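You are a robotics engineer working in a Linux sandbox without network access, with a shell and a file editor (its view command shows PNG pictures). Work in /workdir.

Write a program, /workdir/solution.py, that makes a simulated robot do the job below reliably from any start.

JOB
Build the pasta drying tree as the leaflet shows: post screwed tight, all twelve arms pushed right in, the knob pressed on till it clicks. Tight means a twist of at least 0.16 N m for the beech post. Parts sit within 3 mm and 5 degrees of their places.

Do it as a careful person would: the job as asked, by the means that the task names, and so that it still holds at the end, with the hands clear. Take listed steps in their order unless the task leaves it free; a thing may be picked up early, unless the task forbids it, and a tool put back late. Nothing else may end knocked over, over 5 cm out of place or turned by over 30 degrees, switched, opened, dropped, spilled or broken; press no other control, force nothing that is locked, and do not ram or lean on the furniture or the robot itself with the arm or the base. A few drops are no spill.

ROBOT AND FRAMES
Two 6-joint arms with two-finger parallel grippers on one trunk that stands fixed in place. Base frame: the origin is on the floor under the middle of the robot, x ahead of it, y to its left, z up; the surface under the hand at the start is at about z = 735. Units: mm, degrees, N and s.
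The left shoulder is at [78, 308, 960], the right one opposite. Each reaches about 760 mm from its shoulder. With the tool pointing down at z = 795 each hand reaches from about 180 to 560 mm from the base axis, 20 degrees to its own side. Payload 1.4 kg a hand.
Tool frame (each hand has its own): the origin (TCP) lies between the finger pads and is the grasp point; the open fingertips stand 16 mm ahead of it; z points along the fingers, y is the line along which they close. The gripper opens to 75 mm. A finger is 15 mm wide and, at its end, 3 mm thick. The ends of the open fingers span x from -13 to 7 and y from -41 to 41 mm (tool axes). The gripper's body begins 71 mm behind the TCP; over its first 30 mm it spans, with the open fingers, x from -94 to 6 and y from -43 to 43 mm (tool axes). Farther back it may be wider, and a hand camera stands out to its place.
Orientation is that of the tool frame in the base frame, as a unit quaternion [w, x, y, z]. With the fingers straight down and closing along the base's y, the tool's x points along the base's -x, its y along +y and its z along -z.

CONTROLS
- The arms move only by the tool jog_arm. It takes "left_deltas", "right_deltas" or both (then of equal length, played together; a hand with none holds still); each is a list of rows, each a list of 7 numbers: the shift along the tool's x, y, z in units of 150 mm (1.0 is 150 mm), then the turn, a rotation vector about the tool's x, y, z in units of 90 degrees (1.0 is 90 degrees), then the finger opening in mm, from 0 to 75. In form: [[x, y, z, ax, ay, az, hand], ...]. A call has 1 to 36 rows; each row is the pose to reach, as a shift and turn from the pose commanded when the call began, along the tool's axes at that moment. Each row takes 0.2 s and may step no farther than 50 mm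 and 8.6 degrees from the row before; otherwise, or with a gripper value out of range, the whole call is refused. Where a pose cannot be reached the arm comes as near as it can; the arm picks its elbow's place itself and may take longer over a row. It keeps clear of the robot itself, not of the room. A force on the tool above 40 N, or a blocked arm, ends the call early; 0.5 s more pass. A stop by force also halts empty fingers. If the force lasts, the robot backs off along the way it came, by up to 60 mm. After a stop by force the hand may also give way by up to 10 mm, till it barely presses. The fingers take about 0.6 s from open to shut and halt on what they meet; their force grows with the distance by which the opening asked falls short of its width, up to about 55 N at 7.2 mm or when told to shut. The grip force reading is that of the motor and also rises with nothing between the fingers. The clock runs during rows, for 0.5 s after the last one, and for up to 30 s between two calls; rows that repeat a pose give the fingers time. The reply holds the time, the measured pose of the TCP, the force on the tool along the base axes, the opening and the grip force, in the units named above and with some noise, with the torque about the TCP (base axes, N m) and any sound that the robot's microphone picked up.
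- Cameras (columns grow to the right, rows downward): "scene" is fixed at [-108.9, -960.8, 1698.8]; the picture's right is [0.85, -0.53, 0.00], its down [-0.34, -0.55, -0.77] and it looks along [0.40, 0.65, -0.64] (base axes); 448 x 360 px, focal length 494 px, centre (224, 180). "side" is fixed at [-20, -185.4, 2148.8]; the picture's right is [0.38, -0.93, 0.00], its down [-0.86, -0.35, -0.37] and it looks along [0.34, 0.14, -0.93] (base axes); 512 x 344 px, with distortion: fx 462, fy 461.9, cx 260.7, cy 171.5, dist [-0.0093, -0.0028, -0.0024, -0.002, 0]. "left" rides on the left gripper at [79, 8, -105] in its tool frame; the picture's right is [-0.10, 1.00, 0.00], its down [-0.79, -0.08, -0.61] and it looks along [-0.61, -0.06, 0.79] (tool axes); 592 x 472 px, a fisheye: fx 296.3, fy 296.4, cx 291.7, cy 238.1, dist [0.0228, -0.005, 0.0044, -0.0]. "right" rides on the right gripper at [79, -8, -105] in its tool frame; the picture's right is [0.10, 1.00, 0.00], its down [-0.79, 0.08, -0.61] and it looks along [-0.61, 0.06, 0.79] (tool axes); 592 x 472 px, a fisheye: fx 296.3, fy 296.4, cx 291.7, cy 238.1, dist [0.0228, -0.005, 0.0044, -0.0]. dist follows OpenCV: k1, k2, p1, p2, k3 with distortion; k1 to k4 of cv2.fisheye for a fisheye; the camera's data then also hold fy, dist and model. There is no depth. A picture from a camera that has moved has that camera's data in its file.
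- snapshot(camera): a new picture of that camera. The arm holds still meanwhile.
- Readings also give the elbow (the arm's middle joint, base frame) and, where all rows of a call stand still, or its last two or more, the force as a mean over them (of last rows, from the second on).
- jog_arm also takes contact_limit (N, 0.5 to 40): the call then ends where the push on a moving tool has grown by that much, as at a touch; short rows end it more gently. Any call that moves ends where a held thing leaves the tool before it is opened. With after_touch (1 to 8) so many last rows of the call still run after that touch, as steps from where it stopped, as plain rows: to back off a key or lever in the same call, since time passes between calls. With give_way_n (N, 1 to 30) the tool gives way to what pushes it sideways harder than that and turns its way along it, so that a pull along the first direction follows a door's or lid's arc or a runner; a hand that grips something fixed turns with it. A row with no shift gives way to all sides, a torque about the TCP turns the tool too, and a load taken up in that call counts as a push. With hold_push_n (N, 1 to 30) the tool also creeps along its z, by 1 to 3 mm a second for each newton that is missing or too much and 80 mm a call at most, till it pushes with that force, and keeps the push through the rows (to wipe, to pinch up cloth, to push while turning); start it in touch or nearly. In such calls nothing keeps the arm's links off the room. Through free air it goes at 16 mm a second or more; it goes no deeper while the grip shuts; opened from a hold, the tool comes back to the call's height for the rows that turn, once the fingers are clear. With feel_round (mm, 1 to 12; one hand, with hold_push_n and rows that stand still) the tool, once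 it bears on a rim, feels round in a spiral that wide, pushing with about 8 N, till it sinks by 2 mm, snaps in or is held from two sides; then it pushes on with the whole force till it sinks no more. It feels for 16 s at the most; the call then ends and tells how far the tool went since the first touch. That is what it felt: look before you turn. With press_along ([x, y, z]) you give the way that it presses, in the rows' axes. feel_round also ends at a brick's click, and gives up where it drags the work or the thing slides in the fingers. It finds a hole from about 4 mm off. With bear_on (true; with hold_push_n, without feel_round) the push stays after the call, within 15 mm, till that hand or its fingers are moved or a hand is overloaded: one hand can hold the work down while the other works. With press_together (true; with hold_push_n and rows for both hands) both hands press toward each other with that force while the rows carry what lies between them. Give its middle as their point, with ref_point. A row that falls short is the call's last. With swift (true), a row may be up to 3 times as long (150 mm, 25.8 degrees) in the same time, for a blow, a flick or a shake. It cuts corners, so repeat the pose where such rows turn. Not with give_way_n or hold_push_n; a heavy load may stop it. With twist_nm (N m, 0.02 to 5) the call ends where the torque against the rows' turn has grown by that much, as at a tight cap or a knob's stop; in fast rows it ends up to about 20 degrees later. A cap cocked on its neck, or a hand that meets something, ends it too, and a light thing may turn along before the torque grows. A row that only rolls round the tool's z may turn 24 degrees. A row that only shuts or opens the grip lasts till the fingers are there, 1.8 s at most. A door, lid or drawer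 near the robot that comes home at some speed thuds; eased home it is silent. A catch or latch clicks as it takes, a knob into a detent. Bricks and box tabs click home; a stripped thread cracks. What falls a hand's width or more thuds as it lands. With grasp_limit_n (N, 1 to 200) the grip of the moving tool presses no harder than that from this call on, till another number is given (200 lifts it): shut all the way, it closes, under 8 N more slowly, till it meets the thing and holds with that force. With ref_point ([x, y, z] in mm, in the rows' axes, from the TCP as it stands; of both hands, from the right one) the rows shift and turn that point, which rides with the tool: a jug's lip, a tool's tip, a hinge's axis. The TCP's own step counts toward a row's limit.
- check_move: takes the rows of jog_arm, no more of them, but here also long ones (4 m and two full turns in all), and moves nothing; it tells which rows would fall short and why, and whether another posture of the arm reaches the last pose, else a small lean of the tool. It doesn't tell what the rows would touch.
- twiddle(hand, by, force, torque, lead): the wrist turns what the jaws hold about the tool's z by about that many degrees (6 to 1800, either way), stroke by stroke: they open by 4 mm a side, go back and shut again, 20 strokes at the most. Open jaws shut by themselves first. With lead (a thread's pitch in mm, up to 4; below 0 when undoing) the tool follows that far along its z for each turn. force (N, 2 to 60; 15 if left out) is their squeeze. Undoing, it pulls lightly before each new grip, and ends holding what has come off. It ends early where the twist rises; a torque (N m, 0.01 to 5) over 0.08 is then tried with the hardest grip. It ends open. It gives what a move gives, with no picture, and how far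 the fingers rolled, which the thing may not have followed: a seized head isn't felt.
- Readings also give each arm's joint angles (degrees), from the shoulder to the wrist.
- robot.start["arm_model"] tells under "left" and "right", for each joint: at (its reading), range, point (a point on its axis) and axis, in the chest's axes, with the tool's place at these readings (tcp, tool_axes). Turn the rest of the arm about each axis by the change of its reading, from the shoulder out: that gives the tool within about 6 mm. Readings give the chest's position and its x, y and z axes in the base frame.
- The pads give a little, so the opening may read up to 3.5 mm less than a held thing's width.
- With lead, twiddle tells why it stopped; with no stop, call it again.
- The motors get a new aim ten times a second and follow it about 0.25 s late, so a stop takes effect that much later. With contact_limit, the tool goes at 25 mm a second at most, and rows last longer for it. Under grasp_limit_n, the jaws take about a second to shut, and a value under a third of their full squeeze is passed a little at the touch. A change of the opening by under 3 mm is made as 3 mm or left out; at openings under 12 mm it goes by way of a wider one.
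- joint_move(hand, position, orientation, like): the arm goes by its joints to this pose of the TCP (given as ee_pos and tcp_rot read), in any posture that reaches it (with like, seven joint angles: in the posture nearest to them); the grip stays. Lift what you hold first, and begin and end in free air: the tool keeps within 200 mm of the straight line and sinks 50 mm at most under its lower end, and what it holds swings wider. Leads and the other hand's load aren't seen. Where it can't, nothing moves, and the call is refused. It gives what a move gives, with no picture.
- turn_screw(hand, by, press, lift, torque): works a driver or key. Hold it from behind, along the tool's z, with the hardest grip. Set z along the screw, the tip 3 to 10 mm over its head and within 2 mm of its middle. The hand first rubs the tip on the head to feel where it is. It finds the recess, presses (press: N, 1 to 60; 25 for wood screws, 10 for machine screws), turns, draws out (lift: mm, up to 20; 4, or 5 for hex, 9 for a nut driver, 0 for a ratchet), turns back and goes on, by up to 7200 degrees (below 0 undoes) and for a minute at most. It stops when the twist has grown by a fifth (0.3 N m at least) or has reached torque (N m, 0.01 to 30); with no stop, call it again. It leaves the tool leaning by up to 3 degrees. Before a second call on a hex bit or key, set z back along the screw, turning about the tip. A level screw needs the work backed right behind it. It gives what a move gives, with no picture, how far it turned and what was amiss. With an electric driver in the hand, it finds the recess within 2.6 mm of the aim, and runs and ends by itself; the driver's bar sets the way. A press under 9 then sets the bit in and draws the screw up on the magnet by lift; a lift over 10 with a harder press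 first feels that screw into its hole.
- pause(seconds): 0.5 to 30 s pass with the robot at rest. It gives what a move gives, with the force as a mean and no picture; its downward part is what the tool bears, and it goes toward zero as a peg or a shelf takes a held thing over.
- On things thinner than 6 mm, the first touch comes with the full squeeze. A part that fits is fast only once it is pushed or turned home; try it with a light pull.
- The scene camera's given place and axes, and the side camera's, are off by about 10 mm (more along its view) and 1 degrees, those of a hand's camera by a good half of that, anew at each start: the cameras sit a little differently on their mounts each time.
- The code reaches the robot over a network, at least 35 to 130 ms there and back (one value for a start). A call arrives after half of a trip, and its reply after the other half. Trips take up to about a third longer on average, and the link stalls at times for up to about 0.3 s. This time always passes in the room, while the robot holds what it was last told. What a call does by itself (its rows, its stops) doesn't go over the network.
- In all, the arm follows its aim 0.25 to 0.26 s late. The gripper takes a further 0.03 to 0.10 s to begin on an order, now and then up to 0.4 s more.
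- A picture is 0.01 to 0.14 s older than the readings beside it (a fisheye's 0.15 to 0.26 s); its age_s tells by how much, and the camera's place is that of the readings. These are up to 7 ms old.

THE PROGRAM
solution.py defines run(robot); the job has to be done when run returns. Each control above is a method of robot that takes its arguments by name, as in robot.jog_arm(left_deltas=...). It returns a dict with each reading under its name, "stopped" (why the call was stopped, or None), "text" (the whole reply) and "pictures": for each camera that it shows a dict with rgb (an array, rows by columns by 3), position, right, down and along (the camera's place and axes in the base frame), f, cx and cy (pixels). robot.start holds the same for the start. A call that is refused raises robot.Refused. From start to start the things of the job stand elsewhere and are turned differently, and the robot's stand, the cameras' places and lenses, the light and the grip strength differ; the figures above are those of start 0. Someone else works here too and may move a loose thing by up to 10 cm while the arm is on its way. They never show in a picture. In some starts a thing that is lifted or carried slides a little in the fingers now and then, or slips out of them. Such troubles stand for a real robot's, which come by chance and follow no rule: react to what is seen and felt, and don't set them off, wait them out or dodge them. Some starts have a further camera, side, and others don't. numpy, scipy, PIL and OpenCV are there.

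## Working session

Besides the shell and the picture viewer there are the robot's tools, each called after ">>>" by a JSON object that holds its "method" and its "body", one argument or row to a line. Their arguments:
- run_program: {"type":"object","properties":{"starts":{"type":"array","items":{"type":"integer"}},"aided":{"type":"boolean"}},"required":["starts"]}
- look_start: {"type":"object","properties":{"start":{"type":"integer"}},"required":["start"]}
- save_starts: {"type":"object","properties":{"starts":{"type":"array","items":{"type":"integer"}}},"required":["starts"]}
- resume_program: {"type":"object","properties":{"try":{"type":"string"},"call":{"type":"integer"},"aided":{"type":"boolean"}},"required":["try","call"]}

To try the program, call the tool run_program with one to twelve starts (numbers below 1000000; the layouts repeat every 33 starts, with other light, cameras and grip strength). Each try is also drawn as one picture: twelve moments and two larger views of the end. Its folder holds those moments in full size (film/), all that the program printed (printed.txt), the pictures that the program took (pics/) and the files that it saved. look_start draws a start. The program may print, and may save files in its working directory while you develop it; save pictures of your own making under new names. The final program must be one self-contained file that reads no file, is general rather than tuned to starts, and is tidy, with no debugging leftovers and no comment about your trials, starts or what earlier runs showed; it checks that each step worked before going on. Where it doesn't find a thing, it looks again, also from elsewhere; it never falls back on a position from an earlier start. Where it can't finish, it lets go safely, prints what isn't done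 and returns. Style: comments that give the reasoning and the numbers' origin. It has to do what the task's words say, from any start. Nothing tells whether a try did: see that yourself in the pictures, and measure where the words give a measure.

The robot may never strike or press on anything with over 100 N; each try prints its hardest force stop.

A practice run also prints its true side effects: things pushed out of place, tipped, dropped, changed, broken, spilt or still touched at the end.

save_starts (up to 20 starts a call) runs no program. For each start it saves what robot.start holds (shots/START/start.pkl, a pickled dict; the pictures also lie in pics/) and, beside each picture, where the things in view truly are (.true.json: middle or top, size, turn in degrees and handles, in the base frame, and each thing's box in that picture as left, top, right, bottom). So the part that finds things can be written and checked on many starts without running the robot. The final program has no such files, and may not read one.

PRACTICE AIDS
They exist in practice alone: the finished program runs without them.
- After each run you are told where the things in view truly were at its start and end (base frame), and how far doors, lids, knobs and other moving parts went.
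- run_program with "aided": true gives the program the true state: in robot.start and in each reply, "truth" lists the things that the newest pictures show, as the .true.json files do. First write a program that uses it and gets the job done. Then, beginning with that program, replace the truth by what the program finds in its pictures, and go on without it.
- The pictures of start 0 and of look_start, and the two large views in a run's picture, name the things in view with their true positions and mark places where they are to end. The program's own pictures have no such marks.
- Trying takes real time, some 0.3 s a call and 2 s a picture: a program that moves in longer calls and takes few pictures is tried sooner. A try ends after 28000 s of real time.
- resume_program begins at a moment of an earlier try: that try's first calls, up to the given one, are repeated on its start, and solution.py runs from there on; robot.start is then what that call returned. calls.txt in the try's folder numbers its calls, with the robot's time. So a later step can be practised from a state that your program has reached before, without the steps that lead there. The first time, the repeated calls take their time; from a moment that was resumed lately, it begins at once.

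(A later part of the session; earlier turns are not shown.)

```bash
cd /workdir; python3 ent.py runs/021* | tail -16 | cut -c1-200; grep -h " rise" runs/021*/dbg.txt | awk '{printf "%s ", $3}'; echo; grep -h Trouble runs/021*/printed.txt runs/020*/printed.txt | sort | uniq -c; cp -r src src_v10; python3 build.py
```

```text
3.44 2.6 3.54 3.17 3.25 3.2 2.2 3.07 8.09 2.68 2.59 2.64 
      2 Trouble: a hand met something on its way to a grasp.
      1 Trouble: an arm does not go right in.
      2 Trouble: no way to move the dowel.
      2 Trouble: the arm sits badly in the left hand.
      1 Trouble: the dowel is not where it was.
      2 Trouble: the dowel slipped out of the right hand.
      1 Trouble: the knob did not stay as it was put down.
      3 Trouble: the knob is not where it was.
      1 Trouble: the knob slipped out of the right hand.
      4 Trouble: the knob was not found.
      2 Trouble: the post does not get tight.
      1 Trouble: the post does not take the thread.
      1 Trouble: the post's holes were not found.Traceback (most recent call last):
  File "/workdir/ent.py", line 4, in <module>
    L=open(f'runs/{d}/dbg.txt').read().split('\n'); print('==',d); tot=[0,0,0]; seen=set()
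      ~~~~^^^^^^^^^^^^^^^^^^^^^
FileNotFoundError: [Errno 2] No such file or directory: 'runs/runs/021_start21/dbg.txt'
```

```bash
cd /workdir && python3 ent.py $(cd runs; ls -d 021*) | cut -c1-160 | tail -50; cat ent.py | head -20
```

```text
 280 L5 l: 4x(-1.8,-0.6) (+0.2,-0.1) 5.0 9.0 14.8             r: 3x(-1.9,+0.1) (-0.9,+0.9) 5.8 10.8 15.5            19/20
   straight, felt, failed [12, 0, 0]
== 021_start36
 145 L0 l: 4x(-1.5,-0.9) (+0.2,+0.3) 1.5 11.2 15.9            r: 4x(-2.1,+0.2) (-1.0,+0.6) 2.7 10.2 16.6            19/20 20/20
 193 L1 l: 5x(-1.8,-0.7) (-0.0,+0.8) 2.1 8.3 15.7             r: 6x(-1.9,+1.1) (-0.9,+1.3) 1.4 10.5 15.0            20/20 21/21
 237 L2 l: 3x(-1.3,-0.2) (+0.5,-0.2) 3.5 9.2 15.5             r: 7x(-3.7,+3.5) (-0.7,-0.2) 3.3 10.7 16.1            19/20 19/20
 283 L3 l: 3x(-1.9,-0.2) (+0.3,+0.5) 2.7 8.0 17.1             r: 7x(-2.0,+0.9) (-1.3,+0.7) 2.2 10.4 14.9            20/19 19/20
 328 L4 l: 5x(-1.7,-0.7) (+0.1,+1.6) 1.1 11.5 15.3            r: 4x(-1.9,+1.1) (-0.2,+0.3) 4.7 11.0 15.2            20/19 20/20
 371 L5 l: 3x(-1.4,-0.4) (+0.5,-0.1) 2.8 10.7 15.0            r: 6x(-1.7,+1.0) (-1.1,+0.6) 3.3 11.9 15.8            19/20
   straight, felt, failed [12, 0, 0]
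== 021_start38
 119 L0 l: 3x(-1.6,-0.5) (-0.2,+0.5) 2.6 11.3 15.3            r: 3x(-1.9,+0.5) (-0.3,-0.3) 5.4 9.3 15.9             19/21 20/21
 148 L1 l: 3x(-2.3,-0.8) (-0.2,-0.1) 2.5 11.8 14.8            r: 3x(-1.2,+0.3) (-0.8,-0.1) 4.5 7.8 17.1             19/21 20/20
 177 L2 l: 5x(-1.3,-0.1) (-0.6,+0.4) 3.3 10.7 15.7            r: 5x(-2.1,+1.0) (-1.4,+0.2) 5.1 11.4 14.3            19/20 20/20
 220 L3 l: 6x(-1.2,-0.3) (+0.7,+2.3) 0.5 f2.2 7.5 14.8        r: 7x(-2.0,+2.0) (-1.3,-0.0) 2.2 11.5 16.0            17/22 20/20
 271 L4 l: 4x(-2.0,-0.8) (-0.6,-0.1) 5.3 9.1 16.1             r: 4x(-1.3,+0.7) (-1.3,+1.0) 4.1 12.6 15.1            19/20 21/20
 316 L5 l: 3x(-2.0,-0.6) (-0.7,+0.4) 5.4 10.0 16.0            r: 6x(-1.3,+1.0) (-1.2,+0.6) 3.8 10.5 16.1            19/20
   straight, felt, failed [11, 1, 0]
== 021_start40
 161 L0 l: 4x(-1.4,-0.5) (+2.0,+2.0) 1.1 1.7 f7.0 11.5 18.2   r: 5x(-2.0,+0.5) (+3.5,+0.6) -0.1 f3.1 8.2 15.6       21/20 21/21
 207 L1 l: 4x(-1.7,-0.4) (-0.3,+0.4) 2.6 10.4 14.6            r: 7x(-2.3,+1.7) (+1.5,+0.7) 0.3 f6.4 10.6 16.1       20/20 21/22
 256 L2 l: 5x(-2.0,-0.3) (-0.3,+0.2) 4.8 10.0 14.5            r: 6x(-1.5,+0.1) (-1.2,-0.6) 5.3 9.9 15.9             20/20 20/22
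 301 L3 l: 7x(-2.6,-1.3) (+0.1,+0.5) 3.0 11.0 14.9            r: 7x(-3.0,+1.9) (-1.4,-1.4) 4.6 11.4 15.5            20/20 20/21
 348 L4 l: 3x(-1.7,-0.3) (+0.0,-0.4) 3.6 9.2 15.9             r: 3x(-2.2,+0.1) (-1.6,-0.7) 5.1 11.8 16.1            20/20 20/21
 391 L5 l: 3x(-2.4,-0.5) (+0.2,+0.1) 4.1 9.9 15.4             r: 6x(-1.3,+0.8) (-1.4,-0.4) 5.7 9.6 16.1             20/20
   straight, felt, failed [9, 3, 0]
== 021_start47
 146 L0 l: 6x(-1.4,-0.6) (+0.6,+0.9) 3.5 10.1 13.6            r: 4x(-1.5,+1.0) (+1.3,+0.6) 1.9 9.4 16.1             20/20 20/22
 198 L1 l: 4x(-2.0,-0.2) (+0.0,+0.5) 3.6 10.6 16.1            r: 4x(-1.9,+1.2) (-0.1,+0.8) 2.0 10.7 15.6            19/21 21/22
 229 L2 l: 4x(-1.5,-0.8) (-0.1,+0.6) 4.5 9.7 15.3             r: 6x(-1.9,+0.4) (+1.4,+0.8) 3.2 8.6 15.1             18/21 20/21
 272 L3 l: 6x(-1.6,-0.9) (-0.2,+0.2) 3.9 11.1 15.6            r: 7x(-0.9,-0.7) (+0.9,+1.2) 1.0 f6.1 8.9 16.1        18/19 20/19
 320 L4 l: 6x(-2.0,-1.1) (+0.3,+1.3) 2.8 11.4 15.4            r: 3x(-1.4,+0.5) (+1.4,-0.4) 0.3 f6.8 11.5 15.9       19/20 20/21
 368 L5 l: 5x(-1.8,-0.3) (+0.1,+0.7) 3.7 10.8 14.5            r: 3x(-2.1,+0.2) (+1.5,-0.2) -0.1 f6.0 12.7 15.6      19/20
   straight, felt, failed [9, 3, 0]
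== 021_start48
   MISHAP [15] MIS
   MISHAP [41] MIS
   MISHAP [54] MIS
   MISHAP [68] MIS
   MISHAP [82] MIS
   MISHAP [96] MIS
   straight, felt, failed [0, 0, 0]
== 021_start65
 154 L0 l: 3x(-2.2,-0.6) (+0.8,+0.4) 3.8 9.4 15.4             r: 5x(-1.1,+0.6) (+1.1,-1.8) 0.5 f4.9 8.5 16.6        20/20 21/21
 188 L1 l: 6x(-1.8,-0.9) (+1.2,+1.4) 0.7 f5.5 10.3 16.9       r: 4x(-1.6,+1.2) (-1.0,+0.7) 3.4 10.9 16.3            20/20 21/21
 223 L2 l: 6x(-1.9,-0.5) (+1.2,+1.3) 0.7 f4.9 10.2 15.8       r: 3x(-2.0,+0.7) (-1.9,+0.3) 3.8 11.1 16.4            20/20 20/21
 258 L3 l: 5x(-1.7,-0.3) (+0.1,-0.6) 2.6 10.2 14.8            r: 3x(-1.3,+1.0) (-1.7,+0.9) 3.1 11.8 16.0            19/20 20/20
 288 L4 l: 4x(-2.1,-0.5) (+0.2,-0.3) 2.9 11.4 15.3            r: 3x(-2.0,+0.6) (-1.4,+1.0) 4.4 9.9 16.4             19/20 19/21
 318 L5 l: 3x(-1.2,-0.4) (+0.1,-0.1) 2.9 10.9 14.5            r: 7x(-1.5,-0.7) (-0.2,+0.4) 3.4 10.5 15.5            19/20
   straight, felt, failed [9, 3, 0]
import sys,re,numpy as np
for d in sys.argv[1:]:
    if d=='-s': continue
    L=open(f'runs/{d}/dbg.txt').read().split('\n'); print('==',d); tot=[0,0,0]; seen=set()
    for i,l in enumerate(L):
        m=re.match(r'\[(\d+)\] CHECKPOINT lined(\d)',l)
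        if m:
            T={'left':[],'right':[]}; j=i+1; P=[]
            while j<len(L) and not re.search(r' see |CHECKPOINT|MISHAP',L[j]):
                t=re.match(r'\[\d+\] tip (\w+) \[(.*?)\] (\S+)',L[j])
                if t: T[t[1]].append((t[3],np.array(t[2].split(),float)))
                t=re.match(r'\[\d+\] pressed \[(.*?)\]',L[j])
                if t: P.append('/'.join(f'{float(x):.0f}' for x in t[1].split()))
                j+=1
            out=f'{m[1]:>4} L{m[2]}'; bad=False
            for a,v in T.items():
                c=[x for k,x in v if k[0]=='-']; e=[(k,x) for k,x in v if k[0]!='-']
                s=(f'{len(c)}x({c[-1][0]:+.1f},{c[-1][1]:+.1f}) ({e[0][1][0]:+.1f},{e[0][1][1]:+.1f}) '+' '.join(('f' if k=='felt' else '')+f'{-x[2]:.1f}' for k,x in e)) if c and e else 'in'
                out+=f' {a[0]}: {s:<50}'; bad|='f' in s
                if c and e: tot[0 if 'f' not in s else 1 if -e[-1][1][2]>10 else 2]+=1
```

```bash
cd /workdir && sed -i 's/if mishaps > 5: return  #D/if mishaps > 8: return  #D/' src/p6_arms.py && python3 build.py
```

```text
(no output)
```

>>> {"method": "run_program", "body": {
  "starts": [48,29,99,37,39,42,44,45,46,52,59,61],
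  "aided": true
}}

```text
start 48: the program ran to its end; ended at 527 s after 321 calls; force stops 0; side effects: none; picture: runs/022_start48/film.png
truly, at the start (base frame, mm): marble foot middle [562.0, 49.0, 752.0], turned 132.0 degrees; dowel arm middle [511.0, 440.0, 757.0], turned 5.0 degrees; dowel arm middle [514.0, 402.0, 757.0], turned 5.0 degrees; dowel arm middle [518.0, 364.0, 757.0], turned 5.0 degrees; dowel arm middle [521.0, 326.0, 757.0], turned 5.0 degrees; dowel arm middle [525.0, 288.0, 757.0], turned 5.0 degrees; dowel arm middle [528.0, 251.0, 757.0], turned 5.0 degrees; dowel arm middle [519.0, -249.0, 757.0], turned -32.0 degrees; dowel arm middle [499.0, -281.0, 757.0], turned -32.0 degrees; dowel arm middle [479.0, -313.0, 757.0], turned -32.0 degrees; dowel arm middle [459.0, -346.0, 757.0], turned -32.0 degrees; dowel arm middle [439.0, -378.0, 757.0], turned -32.0 degrees; dowel arm middle [419.0, -410.0, 757.0], turned -32.0 degrees; beech post middle [411.0, 91.0, 769.0], turned 121.0 degrees; red top knob middle [556.0, -155.0, 751.0], turned -142.0 degrees; post holder middle [367.0, 118.0, 746.0], turned -81.0 degrees
truly, at the end (base frame, mm): marble foot middle [394.0, 6.0, 752.0], turned -136.0 degrees; dowel arm middle [370.0, 82.0, 977.0], turned -73.0 degrees; dowel arm middle [414.0, 83.0, 953.0], turned -105.0 degrees; dowel arm middle [450.0, 62.0, 928.0], turned -136.0 degrees; dowel arm middle [470.0, 27.0, 904.0], turned -166.0 degrees; dowel arm middle [471.0, -13.0, 880.0], turned 166.0 degrees; dowel arm middle [453.0, -46.0, 856.0], turned 139.0 degrees; dowel arm middle [337.0, 62.0, 856.0], turned -45.0 degrees; dowel arm middle [317.0, 25.0, 880.0], turned -14.0 degrees; dowel arm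 middle [318.0, -17.0, 904.0], turned 17.0 degrees; dowel arm middle [340.0, -52.0, 928.0], turned 47.0 degrees; dowel arm middle [376.0, -71.0, 953.0], turned 77.0 degrees; dowel arm middle [418.0, -69.0, 977.0], turned 108.0 degrees; beech post middle [394.0, 6.0, 884.0], turned -43.0 degrees; red top knob middle [394.0, 6.0, 1022.0], turned -25.0 degrees; arm holder middle [470.0, -331.0, 746.0], turned -122.0 degrees
The tree is built.

start 29: the program ran to its end; ended at 554 s after 341 calls; force stops 0; side effects: none; picture: runs/022_start29/film.png
truly, at the start (base frame, mm): marble foot middle [558.0, -99.0, 752.0], turned -110.0 degrees; dowel arm middle [515.0, 358.0, 757.0], turned 7.0 degrees; dowel arm middle [520.0, 321.0, 757.0], turned 7.0 degrees; dowel arm middle [524.0, 283.0, 757.0], turned 7.0 degrees; dowel arm middle [529.0, 245.0, 757.0], turned 7.0 degrees; dowel arm middle [534.0, 208.0, 757.0], turned 7.0 degrees; dowel arm middle [539.0, 170.0, 757.0], turned 7.0 degrees; dowel arm middle [491.0, -308.0, 757.0], turned -30.0 degrees; dowel arm middle [472.0, -341.0, 757.0], turned -30.0 degrees; dowel arm middle [453.0, -374.0, 757.0], turned -30.0 degrees; dowel arm middle [433.0, -406.0, 757.0], turned -30.0 degrees; dowel arm middle [414.0, -439.0, 757.0], turned -30.0 degrees; dowel arm middle [395.0, -472.0, 757.0], turned -30.0 degrees; beech post middle [518.0, 119.0, 763.0], turned 79.0 degrees; red top knob middle [389.0, -184.0, 751.0], turned 109.0 degrees; arm holder middle [527.0, 264.0, 746.0], turned -83.0 degrees
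truly, at the end (base frame, mm): marble foot middle [391.0, -51.0, 752.0], turned 59.0 degrees; dowel arm middle [364.0, 23.0, 976.0], turned -70.0 degrees; dowel arm middle [407.0, 27.0, 953.0], turned -102.0 degrees; dowel arm middle [445.0, 8.0, 928.0], turned -134.0 degrees; dowel arm middle [466.0, -28.0, 904.0], turned -164.0 degrees; dowel arm middle [468.0, -67.0, 880.0], turned 168.0 degrees; dowel arm middle [451.0, -103.0, 856.0], turned 140.0 degrees; dowel arm middle [332.0, 3.0, 856.0], turned -43.0 degrees; dowel arm middle [312.0, -35.0, 880.0], turned -12.0 degrees; dowel arm middle [315.0, -77.0, 904.0], turned 19.0 degrees; dowel arm middle [338.0, -111.0, 928.0], turned 48.0 degrees; dowel arm middle [375.0, -129.0, 953.0], turned 79.0 degrees; dowel arm middle [414.0, -127.0, 977.0], turned 107.0 degrees; beech post middle [391.0, -51.0, 884.0], turned -41.0 degrees; red top knob middle [391.0, -51.0, 1022.0], turned -132.0 degrees; arm holder middle [444.0, -388.0, 746.0], turned -121.0 degrees
Trouble: the post is not where it was.
The tree is built.

start 99: the program ran to its end; ended at 517 s after 311 calls; force stops 0; side effects: none; picture: runs/022_start99/film.png
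truly, at the start (base frame, mm): marble foot middle [317.0, -64.0, 752.0], turned 160.0 degrees; dowel arm middle [607.0, 360.0, 757.0], turned -27.0 degrees; dowel arm middle [590.0, 326.0, 757.0], turned -27.0 degrees; dowel arm middle [573.0, 292.0, 757.0], turned -27.0 degrees; dowel arm middle [556.0, 258.0, 757.0], turned -27.0 degrees; dowel arm middle [539.0, 224.0, 757.0], turned -27.0 degrees; dowel arm middle [522.0, 190.0, 757.0], turned -27.0 degrees; dowel arm middle [458.0, -308.0, 757.0], turned -3.0 degrees; dowel arm middle [456.0, -346.0, 757.0], turned -3.0 degrees; dowel arm middle [455.0, -384.0, 757.0], turned -3.0 degrees; dowel arm middle [453.0, -422.0, 757.0], turned -3.0 degrees; dowel arm middle [451.0, -460.0, 757.0], turned -3.0 degrees; dowel arm middle [449.0, -498.0, 757.0], turned -3.0 degrees; beech post middle [346.0, 97.0, 766.0], turned -48.0 degrees; red top knob middle [336.0, -198.0, 751.0], turned -110.0 degrees; arm holder middle [454.0, -403.0, 746.0], turned -93.0 degrees
truly, at the end (base frame, mm): marble foot middle [389.0, 1.0, 752.0], turned -76.0 degrees; dowel arm middle [365.0, 79.0, 977.0], turned -73.0 degrees; dowel arm middle [410.0, 78.0, 952.0], turned -105.0 degrees; dowel arm middle [444.0, 59.0, 928.0], turned -134.0 degrees; dowel arm middle [466.0, 22.0, 904.0], turned -165.0 degrees; dowel arm middle [466.0, -17.0, 880.0], turned 167.0 degrees; dowel arm middle [449.0, -51.0, 856.0], turned 139.0 degrees; dowel arm middle [329.0, 54.0, 857.0], turned -41.0 degrees; dowel arm middle [312.0, 20.0, 880.0], turned -14.0 degrees; dowel arm middle [313.0, -22.0, 904.0], turned 17.0 degrees; dowel arm middle [336.0, -58.0, 928.0], turned 48.0 degrees; dowel arm middle [372.0, -76.0, 952.0], turned 78.0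 degrees; dowel arm middle [412.0, -75.0, 977.0], turned 107.0 degrees; beech post middle [389.0, 1.0, 884.0], turned -43.0 degrees; red top knob middle [389.0, 1.0, 1022.0], turned 107.0 degrees; arm holder middle [454.0, -400.0, 746.0], turned -93.0 degrees
The tree is built.

start 37: the program ran to its end; ended at 521 s after 334 calls; force stops 0; side effects: none; picture: runs/022_start37/film.png
truly, at the start (base frame, mm): marble foot middle [468.0, 10.0, 752.0], turned -9.0 degrees; dowel arm middle [527.0, 436.0, 757.0], turned 5.0 degrees; dowel arm middle [530.0, 399.0, 757.0], turned 5.0 degrees; dowel arm middle [534.0, 361.0, 757.0], turned 5.0 degrees; dowel arm middle [537.0, 323.0, 757.0], turned 5.0 degrees; dowel arm middle [541.0, 285.0, 757.0], turned 5.0 degrees; dowel arm middle [546.0, 247.0, 757.0], turned 5.0 degrees; dowel arm middle [594.0, -166.0, 757.0], turned -7.0 degrees; dowel arm middle [589.0, -203.0, 757.0], turned -7.0 degrees; dowel arm middle [585.0, -241.0, 757.0], turned -7.0 degrees; dowel arm middle [580.0, -279.0, 757.0], turned -7.0 degrees; dowel arm middle [575.0, -316.0, 757.0], turned -7.0 degrees; dowel arm middle [570.0, -354.0, 757.0], turned -7.0 degrees; beech post middle [485.0, 180.0, 757.0], turned 36.0 degrees; red top knob middle [438.0, -146.0, 751.0], turned 141.0 degrees; arm holder middle [535.0, 342.0, 746.0], turned -85.0 degrees
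truly, at the end (base frame, mm): marble foot middle [386.0, 30.0, 752.0], turned 149.0 degrees; dowel arm middle [360.0, 105.0, 977.0], turned -71.0 degrees; dowel arm middle [406.0, 107.0, 952.0], turned -105.0 degrees; dowel arm middle [441.0, 87.0, 928.0], turned -135.0 degrees; dowel arm middle [462.0, 51.0, 904.0], turned -165.0 degrees; dowel arm middle [463.0, 12.0, 880.0], turned 167.0 degrees; dowel arm middle [446.0, -22.0, 856.0], turned 140.0 degrees; dowel arm middle [325.0, 82.0, 856.0], turned -40.0 degrees; dowel arm middle [308.0, 49.0, 880.0], turned -14.0 degrees; dowel arm middle [309.0, 7.0, 904.0], turned 17.0 degrees; dowel arm middle [332.0, -29.0, 928.0], turned 48.0 degrees; dowel arm middle [368.0, -47.0, 953.0], turned 77.0 degrees; dowel arm middle [408.0, -46.0, 976.0], turned 106.0 degrees; beech post middle [386.0, 30.0, 884.0], turned -43.0 degrees; red top knob middle [386.0, 30.0, 1022.0], turned 157.0 degrees; arm holder middle [535.0, 342.0, 746.0], turned -85.0 degrees
The tree is built.

start 39: the program ran to its end; ended at 554 s after 342 calls; force stops 0; side effects: none; picture: runs/022_start39/film.png
truly, at the start (base frame, mm): marble foot middle [386.0, 37.0, 752.0], turned 96.0 degrees; dowel arm middle [533.0, 473.0, 757.0], turned -16.0 degrees; dowel arm middle [522.0, 437.0, 757.0], turned -16.0 degrees; dowel arm middle [511.0, 400.0, 757.0], turned -16.0 degrees; dowel arm middle [501.0, 364.0, 757.0], turned -16.0 degrees; dowel arm middle [490.0, 327.0, 757.0], turned -16.0 degrees; dowel arm middle [479.0, 291.0, 757.0], turned -16.0 degrees; dowel arm middle [483.0, -221.0, 757.0], turned -34.0 degrees; dowel arm middle [461.0, -253.0, 757.0], turned -34.0 degrees; dowel arm middle [440.0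, -284.0, 757.0], turned -34.0 degrees; dowel arm middle [418.0, -316.0, 757.0], turned -34.0 degrees; dowel arm middle [397.0, -347.0, 757.0], turned -34.0 degrees; dowel arm middle [375.0, -378.0, 757.0], turned -34.0 degrees; beech post middle [319.0, 168.0, 766.0], turned 18.0 degrees; red top knob middle [320.0, -104.0, 751.0], turned -24.0 degrees; arm holder middle [429.0, -300.0, 746.0], turned -124.0 degrees
truly, at the end (base frame, mm): marble foot middle [386.0, 49.0, 752.0], turned 93.0 degrees; dowel arm middle [362.0, 125.0, 977.0], turned -73.0 degrees; dowel arm middle [406.0, 125.0, 953.0], turned -105.0 degrees; dowel arm middle [442.0, 105.0, 928.0], turned -136.0 degrees; dowel arm middle [463.0, 69.0, 904.0], turned -166.0 degrees; dowel arm middle [463.0, 31.0, 880.0], turned 167.0 degrees; dowel arm middle [445.0, -4.0, 856.0], turned 139.0 degrees; dowel arm middle [329.0, 105.0, 856.0], turned -45.0 degrees; dowel arm middle [309.0, 68.0, 880.0], turned -14.0 degrees; dowel arm middle [309.0, 27.0, 904.0], turned 16.0 degrees; dowel arm middle [331.0, -9.0, 928.0], turned 47.0 degrees; dowel arm middle [368.0, -28.0, 953.0], turned 77.0 degrees; dowel arm middle [409.0, -27.0, 977.0], turned 107.0 degrees; beech post middle [386.0, 49.0, 884.0], turned -43.0 degrees; red top knob middle [386.0, 49.0, 1022.0], turned -132.0 degrees; arm holder middle [430.0, -299.0, 746.0], turned -124.0 degrees
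Trouble: the post is not where it was.
The tree is built.

start 42: the program ran to its end; ended at 509 s after 309 calls; force stops 0; side effects: none; picture: runs/022_start42/film.png
truly, at the start (base frame, mm): marble foot middle [627.0, 13.0, 752.0], turned -5.0 degrees; dowel arm middle [502.0, 352.0, 757.0], turned 7.0 degrees; dowel arm middle [507.0, 314.0, 757.0], turned 7.0 degrees; dowel arm middle [512.0, 276.0, 757.0], turned 7.0 degrees; dowel arm middle [517.0, 239.0, 757.0], turned 7.0 degrees; dowel arm middle [522.0, 201.0, 757.0], turned 7.0 degrees; dowel arm middle [529.0, 164.0, 757.0], turned 7.0 degrees; dowel arm middle [485.0, -284.0, 757.0], turned -11.0 degrees; dowel arm middle [478.0, -321.0, 757.0], turned -11.0 degrees; dowel arm middle [471.0, -358.0, 757.0], turned -11.0 degrees; dowel arm middle [463.0, -395.0, 757.0], turned -11.0 degrees; dowel arm middle [456.0, -433.0, 757.0], turned -11.0 degrees; dowel arm middle [448.0, -470.0, 757.0], turned -11.0 degrees; beech post middle [461.0, 110.0, 757.0], turned 46.0 degrees; red top knob middle [397.0, -198.0, 751.0], turned 49.0 degrees; post holder middle [376.0, 83.0, 746.0], turned -83.0 degrees
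truly, at the end (base frame, mm): marble foot middle [398.0, -45.0, 752.0], turned -15.0 degrees; dowel arm middle [374.0, 31.0, 977.0], turned -72.0 degrees; dowel arm middle [417.0, 32.0, 953.0], turned -104.0 degrees; dowel arm middle [451.0, 14.0, 928.0], turned -132.0 degrees; dowel arm middle [475.0, -24.0, 904.0], turned -165.0 degrees; dowel arm middle [475.0, -63.0, 880.0], turned 166.0 degrees; dowel arm middle [458.0, -97.0, 856.0], turned 139.0 degrees; dowel arm middle [341.0, 11.0, 856.0], turned -44.0 degrees; dowel arm middle [321.0, -26.0, 880.0], turned -13.0 degrees; dowel arm middle [322.0, -68.0, 904.0], turned 17.0 degrees; dowel arm middle [345.0, -104.0, 928.0], turned 49.0 degrees; dowel arm middle [382.0, -122.0, 952.0], turned 78.0 degrees; dowel arm middle [421.0, -121.0, 977.0], turned 107.0 degrees; beech post middle [398.0, -45.0, 884.0], turned 137.0 degrees; red top knob middle [398.0, -45.0, 1022.0], turned 93.0 degrees; arm holder middle [466.0, -378.0, 746.0], turned -101.0 degrees
The tree is built.

start 44: the program ran to its end; ended at 814 s after 487 calls; force stops 0; side effects: none; picture: runs/022_start44/film.png
truly, at the start (base frame, mm): marble foot middle [486.0, 91.0, 752.0], turned -95.0 degrees; dowel arm middle [286.0, 463.0, 757.0], turned -6.0 degrees; dowel arm middle [282.0, 426.0, 757.0], turned -6.0 degrees; dowel arm middle [278.0, 388.0, 757.0], turned -6.0 degrees; dowel arm middle [274.0, 350.0, 757.0], turned -6.0 degrees; dowel arm middle [270.0, 312.0, 757.0], turned -6.0 degrees; dowel arm middle [266.0, 275.0, 757.0], turned -6.0 degrees; dowel arm middle [415.0, -203.0, 757.0], turned -15.0 degrees; dowel arm middle [405.0, -240.0, 757.0], turned -15.0 degrees; dowel arm middle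 [395.0, -277.0, 757.0], turned -15.0 degrees; dowel arm middle [386.0, -314.0, 757.0], turned -15.0 degrees; dowel arm middle [376.0, -350.0, 757.0], turned -15.0 degrees; dowel arm middle [366.0, -387.0, 757.0], turned -15.0 degrees; beech post middle [249.0, 94.0, 766.0], turned -54.0 degrees; red top knob middle [273.0, -101.0, 751.0], turned -137.0 degrees; post holder middle [237.0, 162.0, 746.0], turned -100.0 degrees
truly, at the end (base frame, mm): marble foot middle [388.0, 41.0, 752.0], turned -25.0 degrees; dowel arm middle [449.0, -11.0, 856.0], turned 140.0 degrees; dowel arm middle [364.0, 117.0, 977.0], turned 107.0 degrees; dowel arm middle [408.0, 118.0, 952.0], turned 75.0 degrees; dowel arm middle [443.0, 98.0, 928.0], turned 46.0 degrees; dowel arm middle [464.0, 64.0, 904.0], turned 17.0 degrees; dowel arm middle [466.0, 26.0, 880.0], turned -10.0 degrees; dowel arm middle [329.0, 94.0, 856.0], turned -42.0 degrees; dowel arm middle [310.0, 57.0, 880.0], turned -12.0 degrees; dowel arm middle [312.0, 16.0, 904.0], turned 18.0 degrees; dowel arm middle [334.0, -17.0, 928.0], turned 47.0 degrees; dowel arm middle [371.0, -37.0, 952.0], turned 78.0 degrees; dowel arm middle [413.0, -34.0, 977.0], turned 108.0 degrees; beech post middle [388.0, 41.0, 884.0], turned -42.0 degrees; red top knob middle [388.0, 41.0, 1022.0], turned 77.0 degrees; arm holder middle [276.0, 371.0, 746.0], turned -96.0 degrees
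Trouble: the post is not where it was.
The tree is built.

start 45: the program ran to its end; ended at 535 s after 333 calls; force stops 0; side effects: none; picture: runs/022_start45/film.png
truly, at the start (base frame, mm): marble foot middle [563.0, -10.0, 752.0], turned -20.0 degrees; dowel arm middle [548.0, 406.0, 757.0], turned -6.0 degrees; dowel arm middle [544.0, 368.0, 757.0], turned -6.0 degrees; dowel arm middle [540.0, 331.0, 757.0], turned -6.0 degrees; dowel arm middle [535.0, 293.0, 757.0], turned -6.0 degrees; dowel arm middle [531.0, 255.0, 757.0], turned -6.0 degrees; dowel arm middle [527.0, 217.0, 757.0], turned -6.0 degrees; dowel arm middle [449.0, -144.0, 757.0], turned -2.0 degrees; dowel arm middle [448.0, -182.0, 757.0], turned -2.0 degrees; dowel arm middle [447.0, -220.0, 757.0], turned -2.0 degrees; dowel arm middle [445.0, -258.0, 757.0], turned -2.0 degrees; dowel arm middle [444.0, -296.0, 757.0], turned -2.0 degrees; dowel arm middle [442.0, -334.0, 757.0], turned -2.0 degrees; beech post middle [495.0, 147.0, 763.0], turned -56.0 degrees; red top knob middle [363.0, -36.0, 751.0], turned 12.0 degrees; arm holder middle [446.0, -239.0, 746.0], turned -92.0 degrees
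truly, at the end (base frame, mm): marble foot middle [381.0, 43.0, 752.0], turned 20.0 degrees; dowel arm middle [356.0, 118.0, 977.0], turned -71.0 degrees; dowel arm middle [400.0, 120.0, 953.0], turned -105.0 degrees; dowel arm middle [436.0, 101.0, 928.0], turned -134.0 degrees; dowel arm middle [457.0, 65.0, 904.0], turned -164.0 degrees; dowel arm middle [459.0, 27.0, 880.0], turned 168.0 degrees; dowel arm middle [441.0, -9.0, 856.0], turned 140.0 degrees; dowel arm middle [323.0, 98.0, 856.0], turned -44.0 degrees; dowel arm middle [303.0, 60.0, 880.0], turned -12.0 degrees; dowel arm middle [304.0, 19.0, 904.0], turned 17.0 degrees; dowel arm middle [328.0, -16.0, 928.0], turned 48.0 degrees; dowel arm middle [364.0, -34.0, 953.0], turned 78.0 degrees; dowel arm middle [404.0, -33.0, 977.0], turned 107.0 degrees; beech post middle [381.0, 43.0, 884.0], turned -42.0 degrees; red top knob middle [381.0, 43.0, 1022.0], turned 139.0 degrees; arm holder middle [446.0, -240.0, 746.0], turned -92.0 degrees
The tree is built.

start 46: the program ran to its end; ended at 650 s after 382 calls; force stops 0; side effects: none; picture: runs/022_start46/film.png
truly, at the start (base frame, mm): marble foot middle [565.0, -69.0, 752.0], turned -115.0 degrees; dowel arm middle [559.0, 267.0, 757.0], turned -15.0 degrees; dowel arm middle [549.0, 230.0, 757.0], turned -15.0 degrees; dowel arm middle [540.0, 193.0, 757.0], turned -15.0 degrees; dowel arm middle [530.0, 157.0, 757.0], turned -15.0 degrees; dowel arm middle [526.0, 118.0, 757.0], turned -14.0 degrees; dowel arm middle [527.0, 79.0, 757.0], turned -15.0 degrees; dowel arm middle [335.0, -309.0, 757.0], turned 38.0 degrees; dowel arm middle [358.0, -339.0, 757.0], turned 38.0 degrees; dowel arm middle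 [381.0, -369.0, 757.0], turned 38.0 degrees; dowel arm middle [404.0, -399.0, 757.0], turned 38.0 degrees; dowel arm middle [427.0, -429.0, 757.0], turned 38.0 degrees; dowel arm middle [451.0, -459.0, 757.0], turned 38.0 degrees; beech post middle [432.0, 59.0, 757.0], turned 3.0 degrees; red top knob middle [335.0, -172.0, 751.0], turned 152.0 degrees; arm holder middle [393.0, -384.0, 746.0], turned -52.0 degrees
truly, at the end (base frame, mm): marble foot middle [380.0, -65.0, 752.0], turned -100.0 degrees; dowel arm middle [400.0, 12.0, 952.0], turned -105.0 degrees; dowel arm middle [434.0, -7.0, 928.0], turned -133.0 degrees; dowel arm middle [456.0, -43.0, 904.0], turned -164.0 degrees; dowel arm middle [458.0, -82.0, 880.0], turned 168.0 degrees; dowel arm middle [440.0, -117.0, 856.0], turned 139.0 degrees; dowel arm middle [356.0, 10.0, 977.0], turned -73.0 degrees; dowel arm middle [322.0, -11.0, 856.0], turned -43.0 degrees; dowel arm middle [302.0, -47.0, 880.0], turned -13.0 degrees; dowel arm middle [304.0, -89.0, 904.0], turned 18.0 degrees; dowel arm middle [327.0, -124.0, 928.0], turned 48.0 degrees; dowel arm middle [364.0, -143.0, 952.0], turned 79.0 degrees; dowel arm middle [404.0, -141.0, 977.0], turned 107.0 degrees; beech post middle [380.0, -65.0, 884.0], turned -43.0 degrees; red top knob middle [380.0, -65.0, 1022.0], turned 151.0 degrees; arm holder middle [394.0, -387.0, 746.0], turned -52.0 degrees
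The tree is built.

start 52: the program ran to its end; ended at 672 s after 395 calls; force stops 0; side effects: none; picture: runs/022_start52/film.png
truly, at the start (base frame, mm): marble foot middle [514.0, 117.0, 752.0], turned 98.0 degrees; dowel arm middle [484.0, 502.0, 757.0], turned 9.0 degrees; dowel arm middle [490.0, 465.0, 757.0], turned 9.0 degrees; dowel arm middle [495.0, 427.0, 757.0], turned 9.0 degrees; dowel arm middle [501.0, 390.0, 757.0], turned 9.0 degrees; dowel arm middle [507.0, 352.0, 757.0], turned 9.0 degrees; dowel arm middle [519.0, 316.0, 757.0], turned 9.0 degrees; dowel arm middle [327.0, -175.0, 757.0], turned 21.0 degrees; dowel arm middle [340.0, -211.0, 757.0], turned 21.0 degrees; dowel arm middle [354.0, -246.0, 757.0], turned 21.0 degrees; dowel arm middle [367.0, -282.0, 757.0], turned 21.0 degrees; dowel arm middle [381.0, -317.0, 757.0], turned 21.0 degrees; dowel arm middle [394.0, -353.0, 757.0], turned 21.0 degrees; beech post middle [459.0, 262.0, 757.0], turned 64.0 degrees; red top knob middle [421.0, -56.0, 751.0], turned 18.0 degrees; arm holder middle [360.0, -264.0, 746.0], turned -69.0 degrees
truly, at the end (base frame, mm): marble foot middle [384.0, 79.0, 752.0], turned 59.0 degrees; dowel arm middle [361.0, 155.0, 977.0], turned -73.0 degrees; dowel arm middle [404.0, 156.0, 953.0], turned -105.0 degrees; dowel arm middle [440.0, 136.0, 928.0], turned -135.0 degrees; dowel arm middle [461.0, 100.0, 904.0], turned -165.0 degrees; dowel arm middle [462.0, 62.0, 880.0], turned 168.0 degrees; dowel arm middle [445.0, 27.0, 856.0], turned 140.0 degrees; dowel arm middle [368.0, 2.0, 952.0], turned -102.0 degrees; dowel arm middle [406.0, 3.0, 977.0], turned -74.0 degrees; dowel arm middle [308.0, 57.0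, 904.0], turned 16.0 degrees; dowel arm middle [327.0, 135.0, 856.0], turned -44.0 degrees; dowel arm middle [307.0, 98.0, 880.0], turned -14.0 degrees; dowel arm middle [330.0, 21.0, 928.0], turned 47.0 degrees; beech post middle [384.0, 79.0, 884.0], turned 137.0 degrees; red top knob middle [384.0, 79.0, 1022.0], turned 168.0 degrees; arm holder middle [360.0, -261.0, 746.0], turned -69.0 degrees
The tree is built.

start 59: the program ran to its end; ended at 722 s after 461 calls; force stops 0; side effects: none; picture: runs/022_start59/film.png
truly, at the start (base frame, mm): marble foot middle [472.0, -29.0, 752.0], turned 86.0 degrees; dowel arm middle [280.0, 403.0, 757.0], turned 2.0 degrees; dowel arm middle [282.0, 365.0, 757.0], turned 2.0 degrees; dowel arm middle [283.0, 327.0, 757.0], turned 2.0 degrees; dowel arm middle [285.0, 289.0, 757.0], turned 2.0 degrees; dowel arm middle [286.0, 252.0, 757.0], turned 2.0 degrees; dowel arm middle [288.0, 214.0, 757.0], turned 2.0 degrees; dowel arm middle [506.0, -210.0, 757.0], turned -37.0 degrees; dowel arm middle [484.0, -241.0, 757.0], turned -37.0 degrees; dowel arm middle [461.0, -271.0, 757.0], turned -37.0 degrees; dowel arm middle [438.0, -302.0, 757.0], turned -37.0 degrees; dowel arm middle [416.0, -332.0, 757.0], turned -37.0 degrees; dowel arm middle [393.0, -363.0, 757.0], turned -37.0 degrees; beech post middle [419.0, 165.0, 764.0], turned -7.0 degrees; red top knob middle [246.0, -66.0, 751.0], turned -159.0 degrees; post holder middle [311.0, 143.0, 746.0], turned -69.0 degrees
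truly, at the end (base frame, mm): marble foot middle [384.0, 29.0, 752.0], turned -144.0 degrees; dowel arm middle [361.0, 105.0, 977.0], turned 107.0 degrees; dowel arm middle [405.0, 106.0, 952.0], turned 75.0 degrees; dowel arm middle [440.0, 86.0, 928.0], turned 45.0 degrees; dowel arm middle [461.0, 51.0, 904.0], turned 16.0 degrees; dowel arm middle [462.0, 13.0, 880.0], turned -12.0 degrees; dowel arm middle [445.0, -23.0, 856.0], turned -40.0 degrees; dowel arm middle [325.0, 82.0, 857.0], turned -41.0 degrees; dowel arm middle [330.0, -29.0, 928.0], turned 47.0 degrees; dowel arm middle [306.0, 45.0, 880.0], turned -12.0 degrees; dowel arm middle [309.0, 5.0, 904.0], turned 18.0 degrees; dowel arm middle [368.0, -48.0, 952.0], turned 78.0 degrees; dowel arm middle [407.0, -47.0, 977.0], turned 106.0 degrees; beech post middle [384.0, 29.0, 884.0], turned -43.0 degrees; red top knob middle [384.0, 29.0, 1022.0], turned 16.0 degrees; arm holder middle [285.0, 305.0, 746.0], turned -88.0 degrees
Trouble: the dowel slipped out of the left hand.
The tree is built.

start 61: the program ran to its end; ended at 724 s after 447 calls; force stops 0; side effects: none; picture: runs/022_start61/film.png
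truly, at the start (base frame, mm): marble foot middle [496.0, -86.0, 752.0], turned 77.0 degrees; dowel arm middle [407.0, 319.0, 757.0], turned -26.0 degrees; dowel arm middle [390.0, 285.0, 757.0], turned -26.0 degrees; dowel arm middle [374.0, 251.0, 757.0], turned -26.0 degrees; dowel arm middle [357.0, 217.0, 757.0], turned -26.0 degrees; dowel arm middle [341.0, 182.0, 757.0], turned -26.0 degrees; dowel arm middle [324.0, 148.0, 757.0], turned -26.0 degrees; dowel arm middle [341.0, -285.0, 757.0], turned 16.0 degrees; dowel arm middle [351.0, -322.0, 757.0], turned 16.0 degrees; dowel arm middle [362.0, -359.0, 757.0], turned 16.0 degrees; dowel arm middle [372.0, -395.0, 757.0], turned 16.0 degrees; dowel arm middle [382.0, -432.0, 757.0], turned 16.0 degrees; dowel arm middle [392.0, -468.0, 757.0], turned 16.0 degrees; beech post middle [349.0, -67.0, 757.0], turned -57.0 degrees; red top knob middle [326.0, -194.0, 751.0], turned 3.0 degrees; post holder middle [277.0, 19.0, 746.0], turned -87.0 degrees
truly, at the end (base frame, mm): marble foot middle [399.0, -64.0, 752.0], turned 48.0 degrees; dowel arm middle [453.0, 0.0, 927.0], turned -130.0 degrees; dowel arm middle [475.0, -40.0, 904.0], turned -163.0 degrees; dowel arm middle [477.0, -80.0, 880.0], turned 168.0 degrees; dowel arm middle [460.0, -115.0, 856.0], turned 140.0 degrees; dowel arm middle [376.0, 12.0, 977.0], turned 107.0 degrees; dowel arm middle [419.0, 13.0, 952.0], turned 75.0 degrees; dowel arm middle [383.0, -141.0, 952.0], turned -101.0 degrees; dowel arm middle [423.0, -139.0, 977.0], turned -73.0 degrees; dowel arm middle [323.0, -89.0, 904.0], turned 18.0 degrees; dowel arm middle [341.0, -9.0, 856.0], turned -43.0 degrees; dowel arm middle [321.0, -47.0, 880.0], turned -12.0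 degrees; dowel arm middle [346.0, -123.0, 928.0], turned 48.0 degrees; beech post middle [399.0, -64.0, 884.0], turned -42.0 degrees; red top knob middle [399.0, -64.0, 1022.0], turned 141.0 degrees; arm holder middle [366.0, -375.0, 746.0], turned -75.0 degrees
The tree is built.
```

```bash
cd /workdir; ls runs/022_start61 | grep -v ^ck_; ls runs/022_start61/film; grep "left in\|pressed\|level done" runs/022_start61/dbg.txt | cut -c1-150
```

```text
calls.jsonl
calls.txt
dbg.txt
film
film.png
pics
printed.txt
solution.py
00_0s.png
01_29s.png
02_69s.png
03_93s.png
04_126s.png
05_165s.png
06_240s.png
07_301s.png
08_373s.png
09_462s.png
10_640s.png
11_724s.png
[142] pressed [18.35 19.78]
[145] pressed [20.03 21.1 ]
[148] left in [0.9391049156272927, 0.7739307535641547] [ -0.07  -0.01 -16.01]
[149] left in [0.906958561376075, 0.7236842105263158] [  0.13   0.46 -16.11]
[149] level done [408.04 -49.99 758.96] 16.95
[173] pressed [19.14 20.22]
[176] pressed [20.14 21.38]
[179] left in [0.9084354722422495, 0.8858267716535434] [  0.     0.11 -17.08]
[180] left in [0.9457092819614711, 0.8704453441295547] [  0.06   0.31 -16.3 ]
[180] level done [406.62 -56.58 759.19] 17.42
[206] pressed [18.03 20.34]
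[209] pressed [20.72 20.05]
[212] left in [0.9280575539568345, 0.8061002178649237] [  0.07  -0.12 -14.83]
[213] left in [0.8733624454148472, 0.855397148676171] [  0.08   0.52 -16.2 ]
[213] level done [401.36 -61.9  759.17] 17.79
[237] pressed [18.23 20.37]
[240] pressed [19.55 20.39]
[243] left in [0.9148936170212766, 0.83710407239819] [  0.02  -0.03 -15.98]
[244] left in [0.9335324869305451, 0.8723404255319149] [  0.07   0.6  -16.77]
[244] level done [398.94 -65.5  759.28] 16.53
[347] pressed [16.51 20.23]
[350] pressed [19.13 20.52]
[353] left in [0.9245742092457421, 0.8634538152610443] [  0.04  -0.24 -16.29]
[354] left in [0.9482129832239242, 0.7816091954022989] [ -0.05   0.64 -16.9 ]
[354] level done [398.14 -65.06 758.7 ] 16.58
[416] pressed [16.11 20.04]
[419] left in [0.8993766696349065, 0.9016393442622951] [  0.36  -0.99 -16.85]
[420] left in [0.913978494623656, 0.9036144578313253] [ -0.05   0.07 -17.51]
[420] level done [398.75 -65.79 758.89] 47.04
```

```bash
cd /workdir && cat > seat.py <<'E'
"""seat.py [-v] runs..: from the truth in the logs, each arm's distance from the post's axis at the end (and when it changed)"""
import sys,json,numpy as np,os
V='-v' in sys.argv
for d in [a for a in sys.argv[1:] if a!='-v']:
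    S={}; 
    for l in open(d+'/calls.jsonl'):
        if '"truth"' not in l: continue
        c=json.loads(l); th=c['r'].get('truth')
        if not th or c['name']!='snapshot': continue
        th=th['things'] if isinstance(th,dict) else th
        post=[t for t in th if t['name']=='beech post' and abs(t['centre'][2]-884)<2]
        if not post: continue
        p=post[0]
        for t in th:
            if t['name']!='dowel arm': continue
            o=np.array(t['centre'])-p['centre']; r=np.hypot(*o[:2]); lv=round((t['centre'][2]-856)/24)
            if r<92 and 0<=lv<6 and abs(t['centre'][2]-856-24*lv)<5:
                az=np.degrees(np.arctan2(o[1],o[0]))-p['yaw']-30*lv; half=int(round(az/180))%2; az=(az+90)%180-90
                S.setdefault((lv,half),[]).append((c['n'],r,az,t['centre'][2]-859-24*lv))
    E={k:v[-1] for k,v in S.items()}
    if not E: continue
    print(os.path.basename(d.rstrip('/')),len(E),'r',*[f'{E[k][1]:.0f}' for k in sorted(E)],' az',*[f'{E[k][2]:+.0f}' for k in sorted(E)])
    if V:
        for k in sorted(S):
            if max(x[1] for x in S[k])>81: print('  ',k,*[f'{n}:{r:.0f}/{a:+.0f}' for i,(n,r,a,z) in enumerate(S[k]) if i==0 or abs(r-S[k][i-1][1])>1.2 or abs(a-S[k][i-1][2])>1.5])
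E
python3 seat.py -v runs/022* runs/021* runs/020*
```

```text
022_start29 12 r 79 80 79 81 78 80 80 80 80 80 79 79  az +0 -1 -1 -0 -2 -0 -1 -0 -1 -1 +1 -2
022_start37 12 r 79 80 79 80 79 80 79 80 80 79 79 79  az +2 +3 -0 -1 -2 -0 -1 +1 -2 -0 +2 -1
022_start39 12 r 79 80 79 79 80 80 79 80 79 79 80 79  az +1 -1 -0 -1 -2 -1 -2 -0 -2 -0 +1 -0
022_start42 12 r 80 79 79 79 79 80 79 79 79 79 79 80  az -1 +2 -1 -0 -0 -2 +1 +1 +1 -1 -0 +1
022_start44 12 r 80 79 79 80 79 80 79 79 80 80 80 79  az +2 +0 +1 +0 -1 +0 -2 -1 -3 -0 -0 +0
022_start45 12 r 79 80 80 80 79 81 80 79 79 79 79 79  az +1 -1 +0 -0 -2 -1 -1 +0 -2 -0 +0 -1
022_start46 12 r 79 79 80 80 79 80 79 79 80 80 79 80  az +2 +0 +1 +0 -1 +1 +0 +1 -2 +1 +1 +1
022_start48 12 r 79 80 79 79 79 79 79 79 80 79 80 79  az +2 -1 -1 -1 -2 -0 -2 +0 -2 -0 +1 +1
022_start52 12 r 80 80 79 80 79 80 79 80 79 80 79 79  az -1 +3 -1 +1 -1 -2 +0 -1 +1 -2 -1 -0
022_start59 12 r 80 79 80 80 80 79 80 79 80 79 79 79  az +3 +1 +1 +1 -1 +1 -1 +0 -2 +1 -0 -0
022_start61 12 r 80 80 80 80 80 80 84 79 80 79 79 79  az +2 -1 +0 -0 -0 +0 +2 +0 -3 +0 -1 -0
   (3, 0) 243:79/-1 254:83/+2
022_start99 12 r 79 80 79 79 80 79 80 79 80 79 82 79  az +2 +2 -0 -1 -2 -0 -0 +1 -2 +1 +0 -0
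   (5, 0) 284:82/+0
021_start21 12 r 80 80 80 82 80 80 80 79 80 79 80 78  az -0 -0 +1 -2 +3 +1 -0 -2 +1 -2 +1 +0
   (1, 1) 195:80/-1 225:79/+1 229:80/-1 235:82/-3
021_start24 12 r 79 81 79 80 79 80 79 80 80 79 80 79  az +1 -1 -1 -1 -2 -1 -2 -0 -2 -1 +1 -0
021_start25 12 r 80 80 79 80 80 80 80 79 80 80 80 79  az +2 -1 +1 -0 -0 -0 +1 +0 -1 +0 +1 -1
021_start29 12 r 79 80 80 80 80 79 80 79 79 79 80 79  az +1 +2 -1 -1 -2 -1 -2 -1 -2 -0 -0 -0
021_start31 12 r 80 80 80 79 80 79 80 79 80 79 80 79  az +2 -1 +0 -1 -1 -1 -1 -1 -3 -0 +0 -0
021_start35 12 r 79 80 79 80 79 80 79 79 79 79 80 78  az +3 +3 +1 +0 -1 -0 -1 +0 -1 -0 +1 +0
021_start36 12 r 79 82 79 80 80 80 79 80 79 80 80 79  az +3 +2 +1 +1 +1 -2 +1 -1 -0 -2 +1 +1
   (0, 1) 159:79/-1 209:80/+1 254:82/+1 300:80/+2 343:82/+2
021_start38 12 r 79 80 80 80 79 81 79 79 80 80 79 79  az +2 -0 +1 +0 -1 +1 -2 +0 -2 +1 -0 -2
021_start40 12 r 80 80 80 80 80 80 79 79 79 79 79 80  az +1 +3 +1 +1 +1 -1 +0 -1 -0 -1 -1 +1
021_start47 12 r 79 80 79 81 79 80 79 80 79 79 79 79  az +2 +1 +2 +2 -0 +1 -1 -0 -1 +1 +1 -1
021_start65 12 r 80 79 79 80 79 80 79 80 79 80 79 80  az -1 +2 -1 +1 -0 -0 +1 -1 -0 -2 +1 +1
020_start16 12 r 79 80 79 80 79 80 78 80 79 79 79 79  az +1 -1 +1 -1 -2 -0 -1 -0 -1 -1 -0 -0
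020_start17 12 r 79 80 79 80 79 79 79 79 79 79 80 79  az -1 -1 +1 -1 -0 -0 -1 +0 -1 -0 +1 +1
020_start18 12 r 80 79 79 80 80 79 79 80 79 80 79 80  az +1 -1 -1 +0 -2 -0 -2 -0 -1 +0 +1 -1
020_start20 12 r 80 80 80 79 79 80 79 79 79 79 79 79  az -0 +2 -1 -0 -0 -2 +0 -2 -0 -2 -0 +1
020_start25 11 r 80 79 80 79 80 79 79 80 79 79 79  az +2 -0 +1 +0 -1 +0 -1 -0 -2 +1 +1
   (0, 0) 144:84/-2 166:79/-2
   (5, 1) 429:83/+2 472:79/+0
020_start27 12 r 79 80 80 80 79 79 79 79 79 79 80 79  az +2 -0 +1 +0 -1 -0 -1 +0 -1 +1 +1 -1
020_start30 12 r 80 80 80 79 80 79 80 79 80 79 79 79  az -0 +2 +0 -0 +1 -2 -0 -2 +1 -2 -0 +1
020_start34 12 r 80 78 80 79 80 79 79 79 79 80 78 79  az +2 -1 +0 -1 -2 -0 -2 +0 -2 +1 +0 -0
020_start41 12 r 80 79 80 79 79 79 80 79 79 80 79 79  az -0 +2 -1 +1 -0 -1 -0 -1 -0 -2 -0 +1
020_start43 12 r 79 80 79 79 80 80 79 79 79 79 80 79  az -1 +2 -1 -1 +1 -2 +1 -2 +1 -2 +1 +1
020_start55 12 r 79 80 80 80 79 80 79 80 79 79 79 79  az +0 -0 -2 -1 -2 -0 -2 -0 -1 -1 +1 -1
020_start56 12 r 80 79 81 79 80 81 80 79 80 79 79 79  az +1 +2 -0 +0 -0 -2 +1 +0 -1 +0 +0 +1
   (2, 1) 234:79/-1 245:82/-2
```

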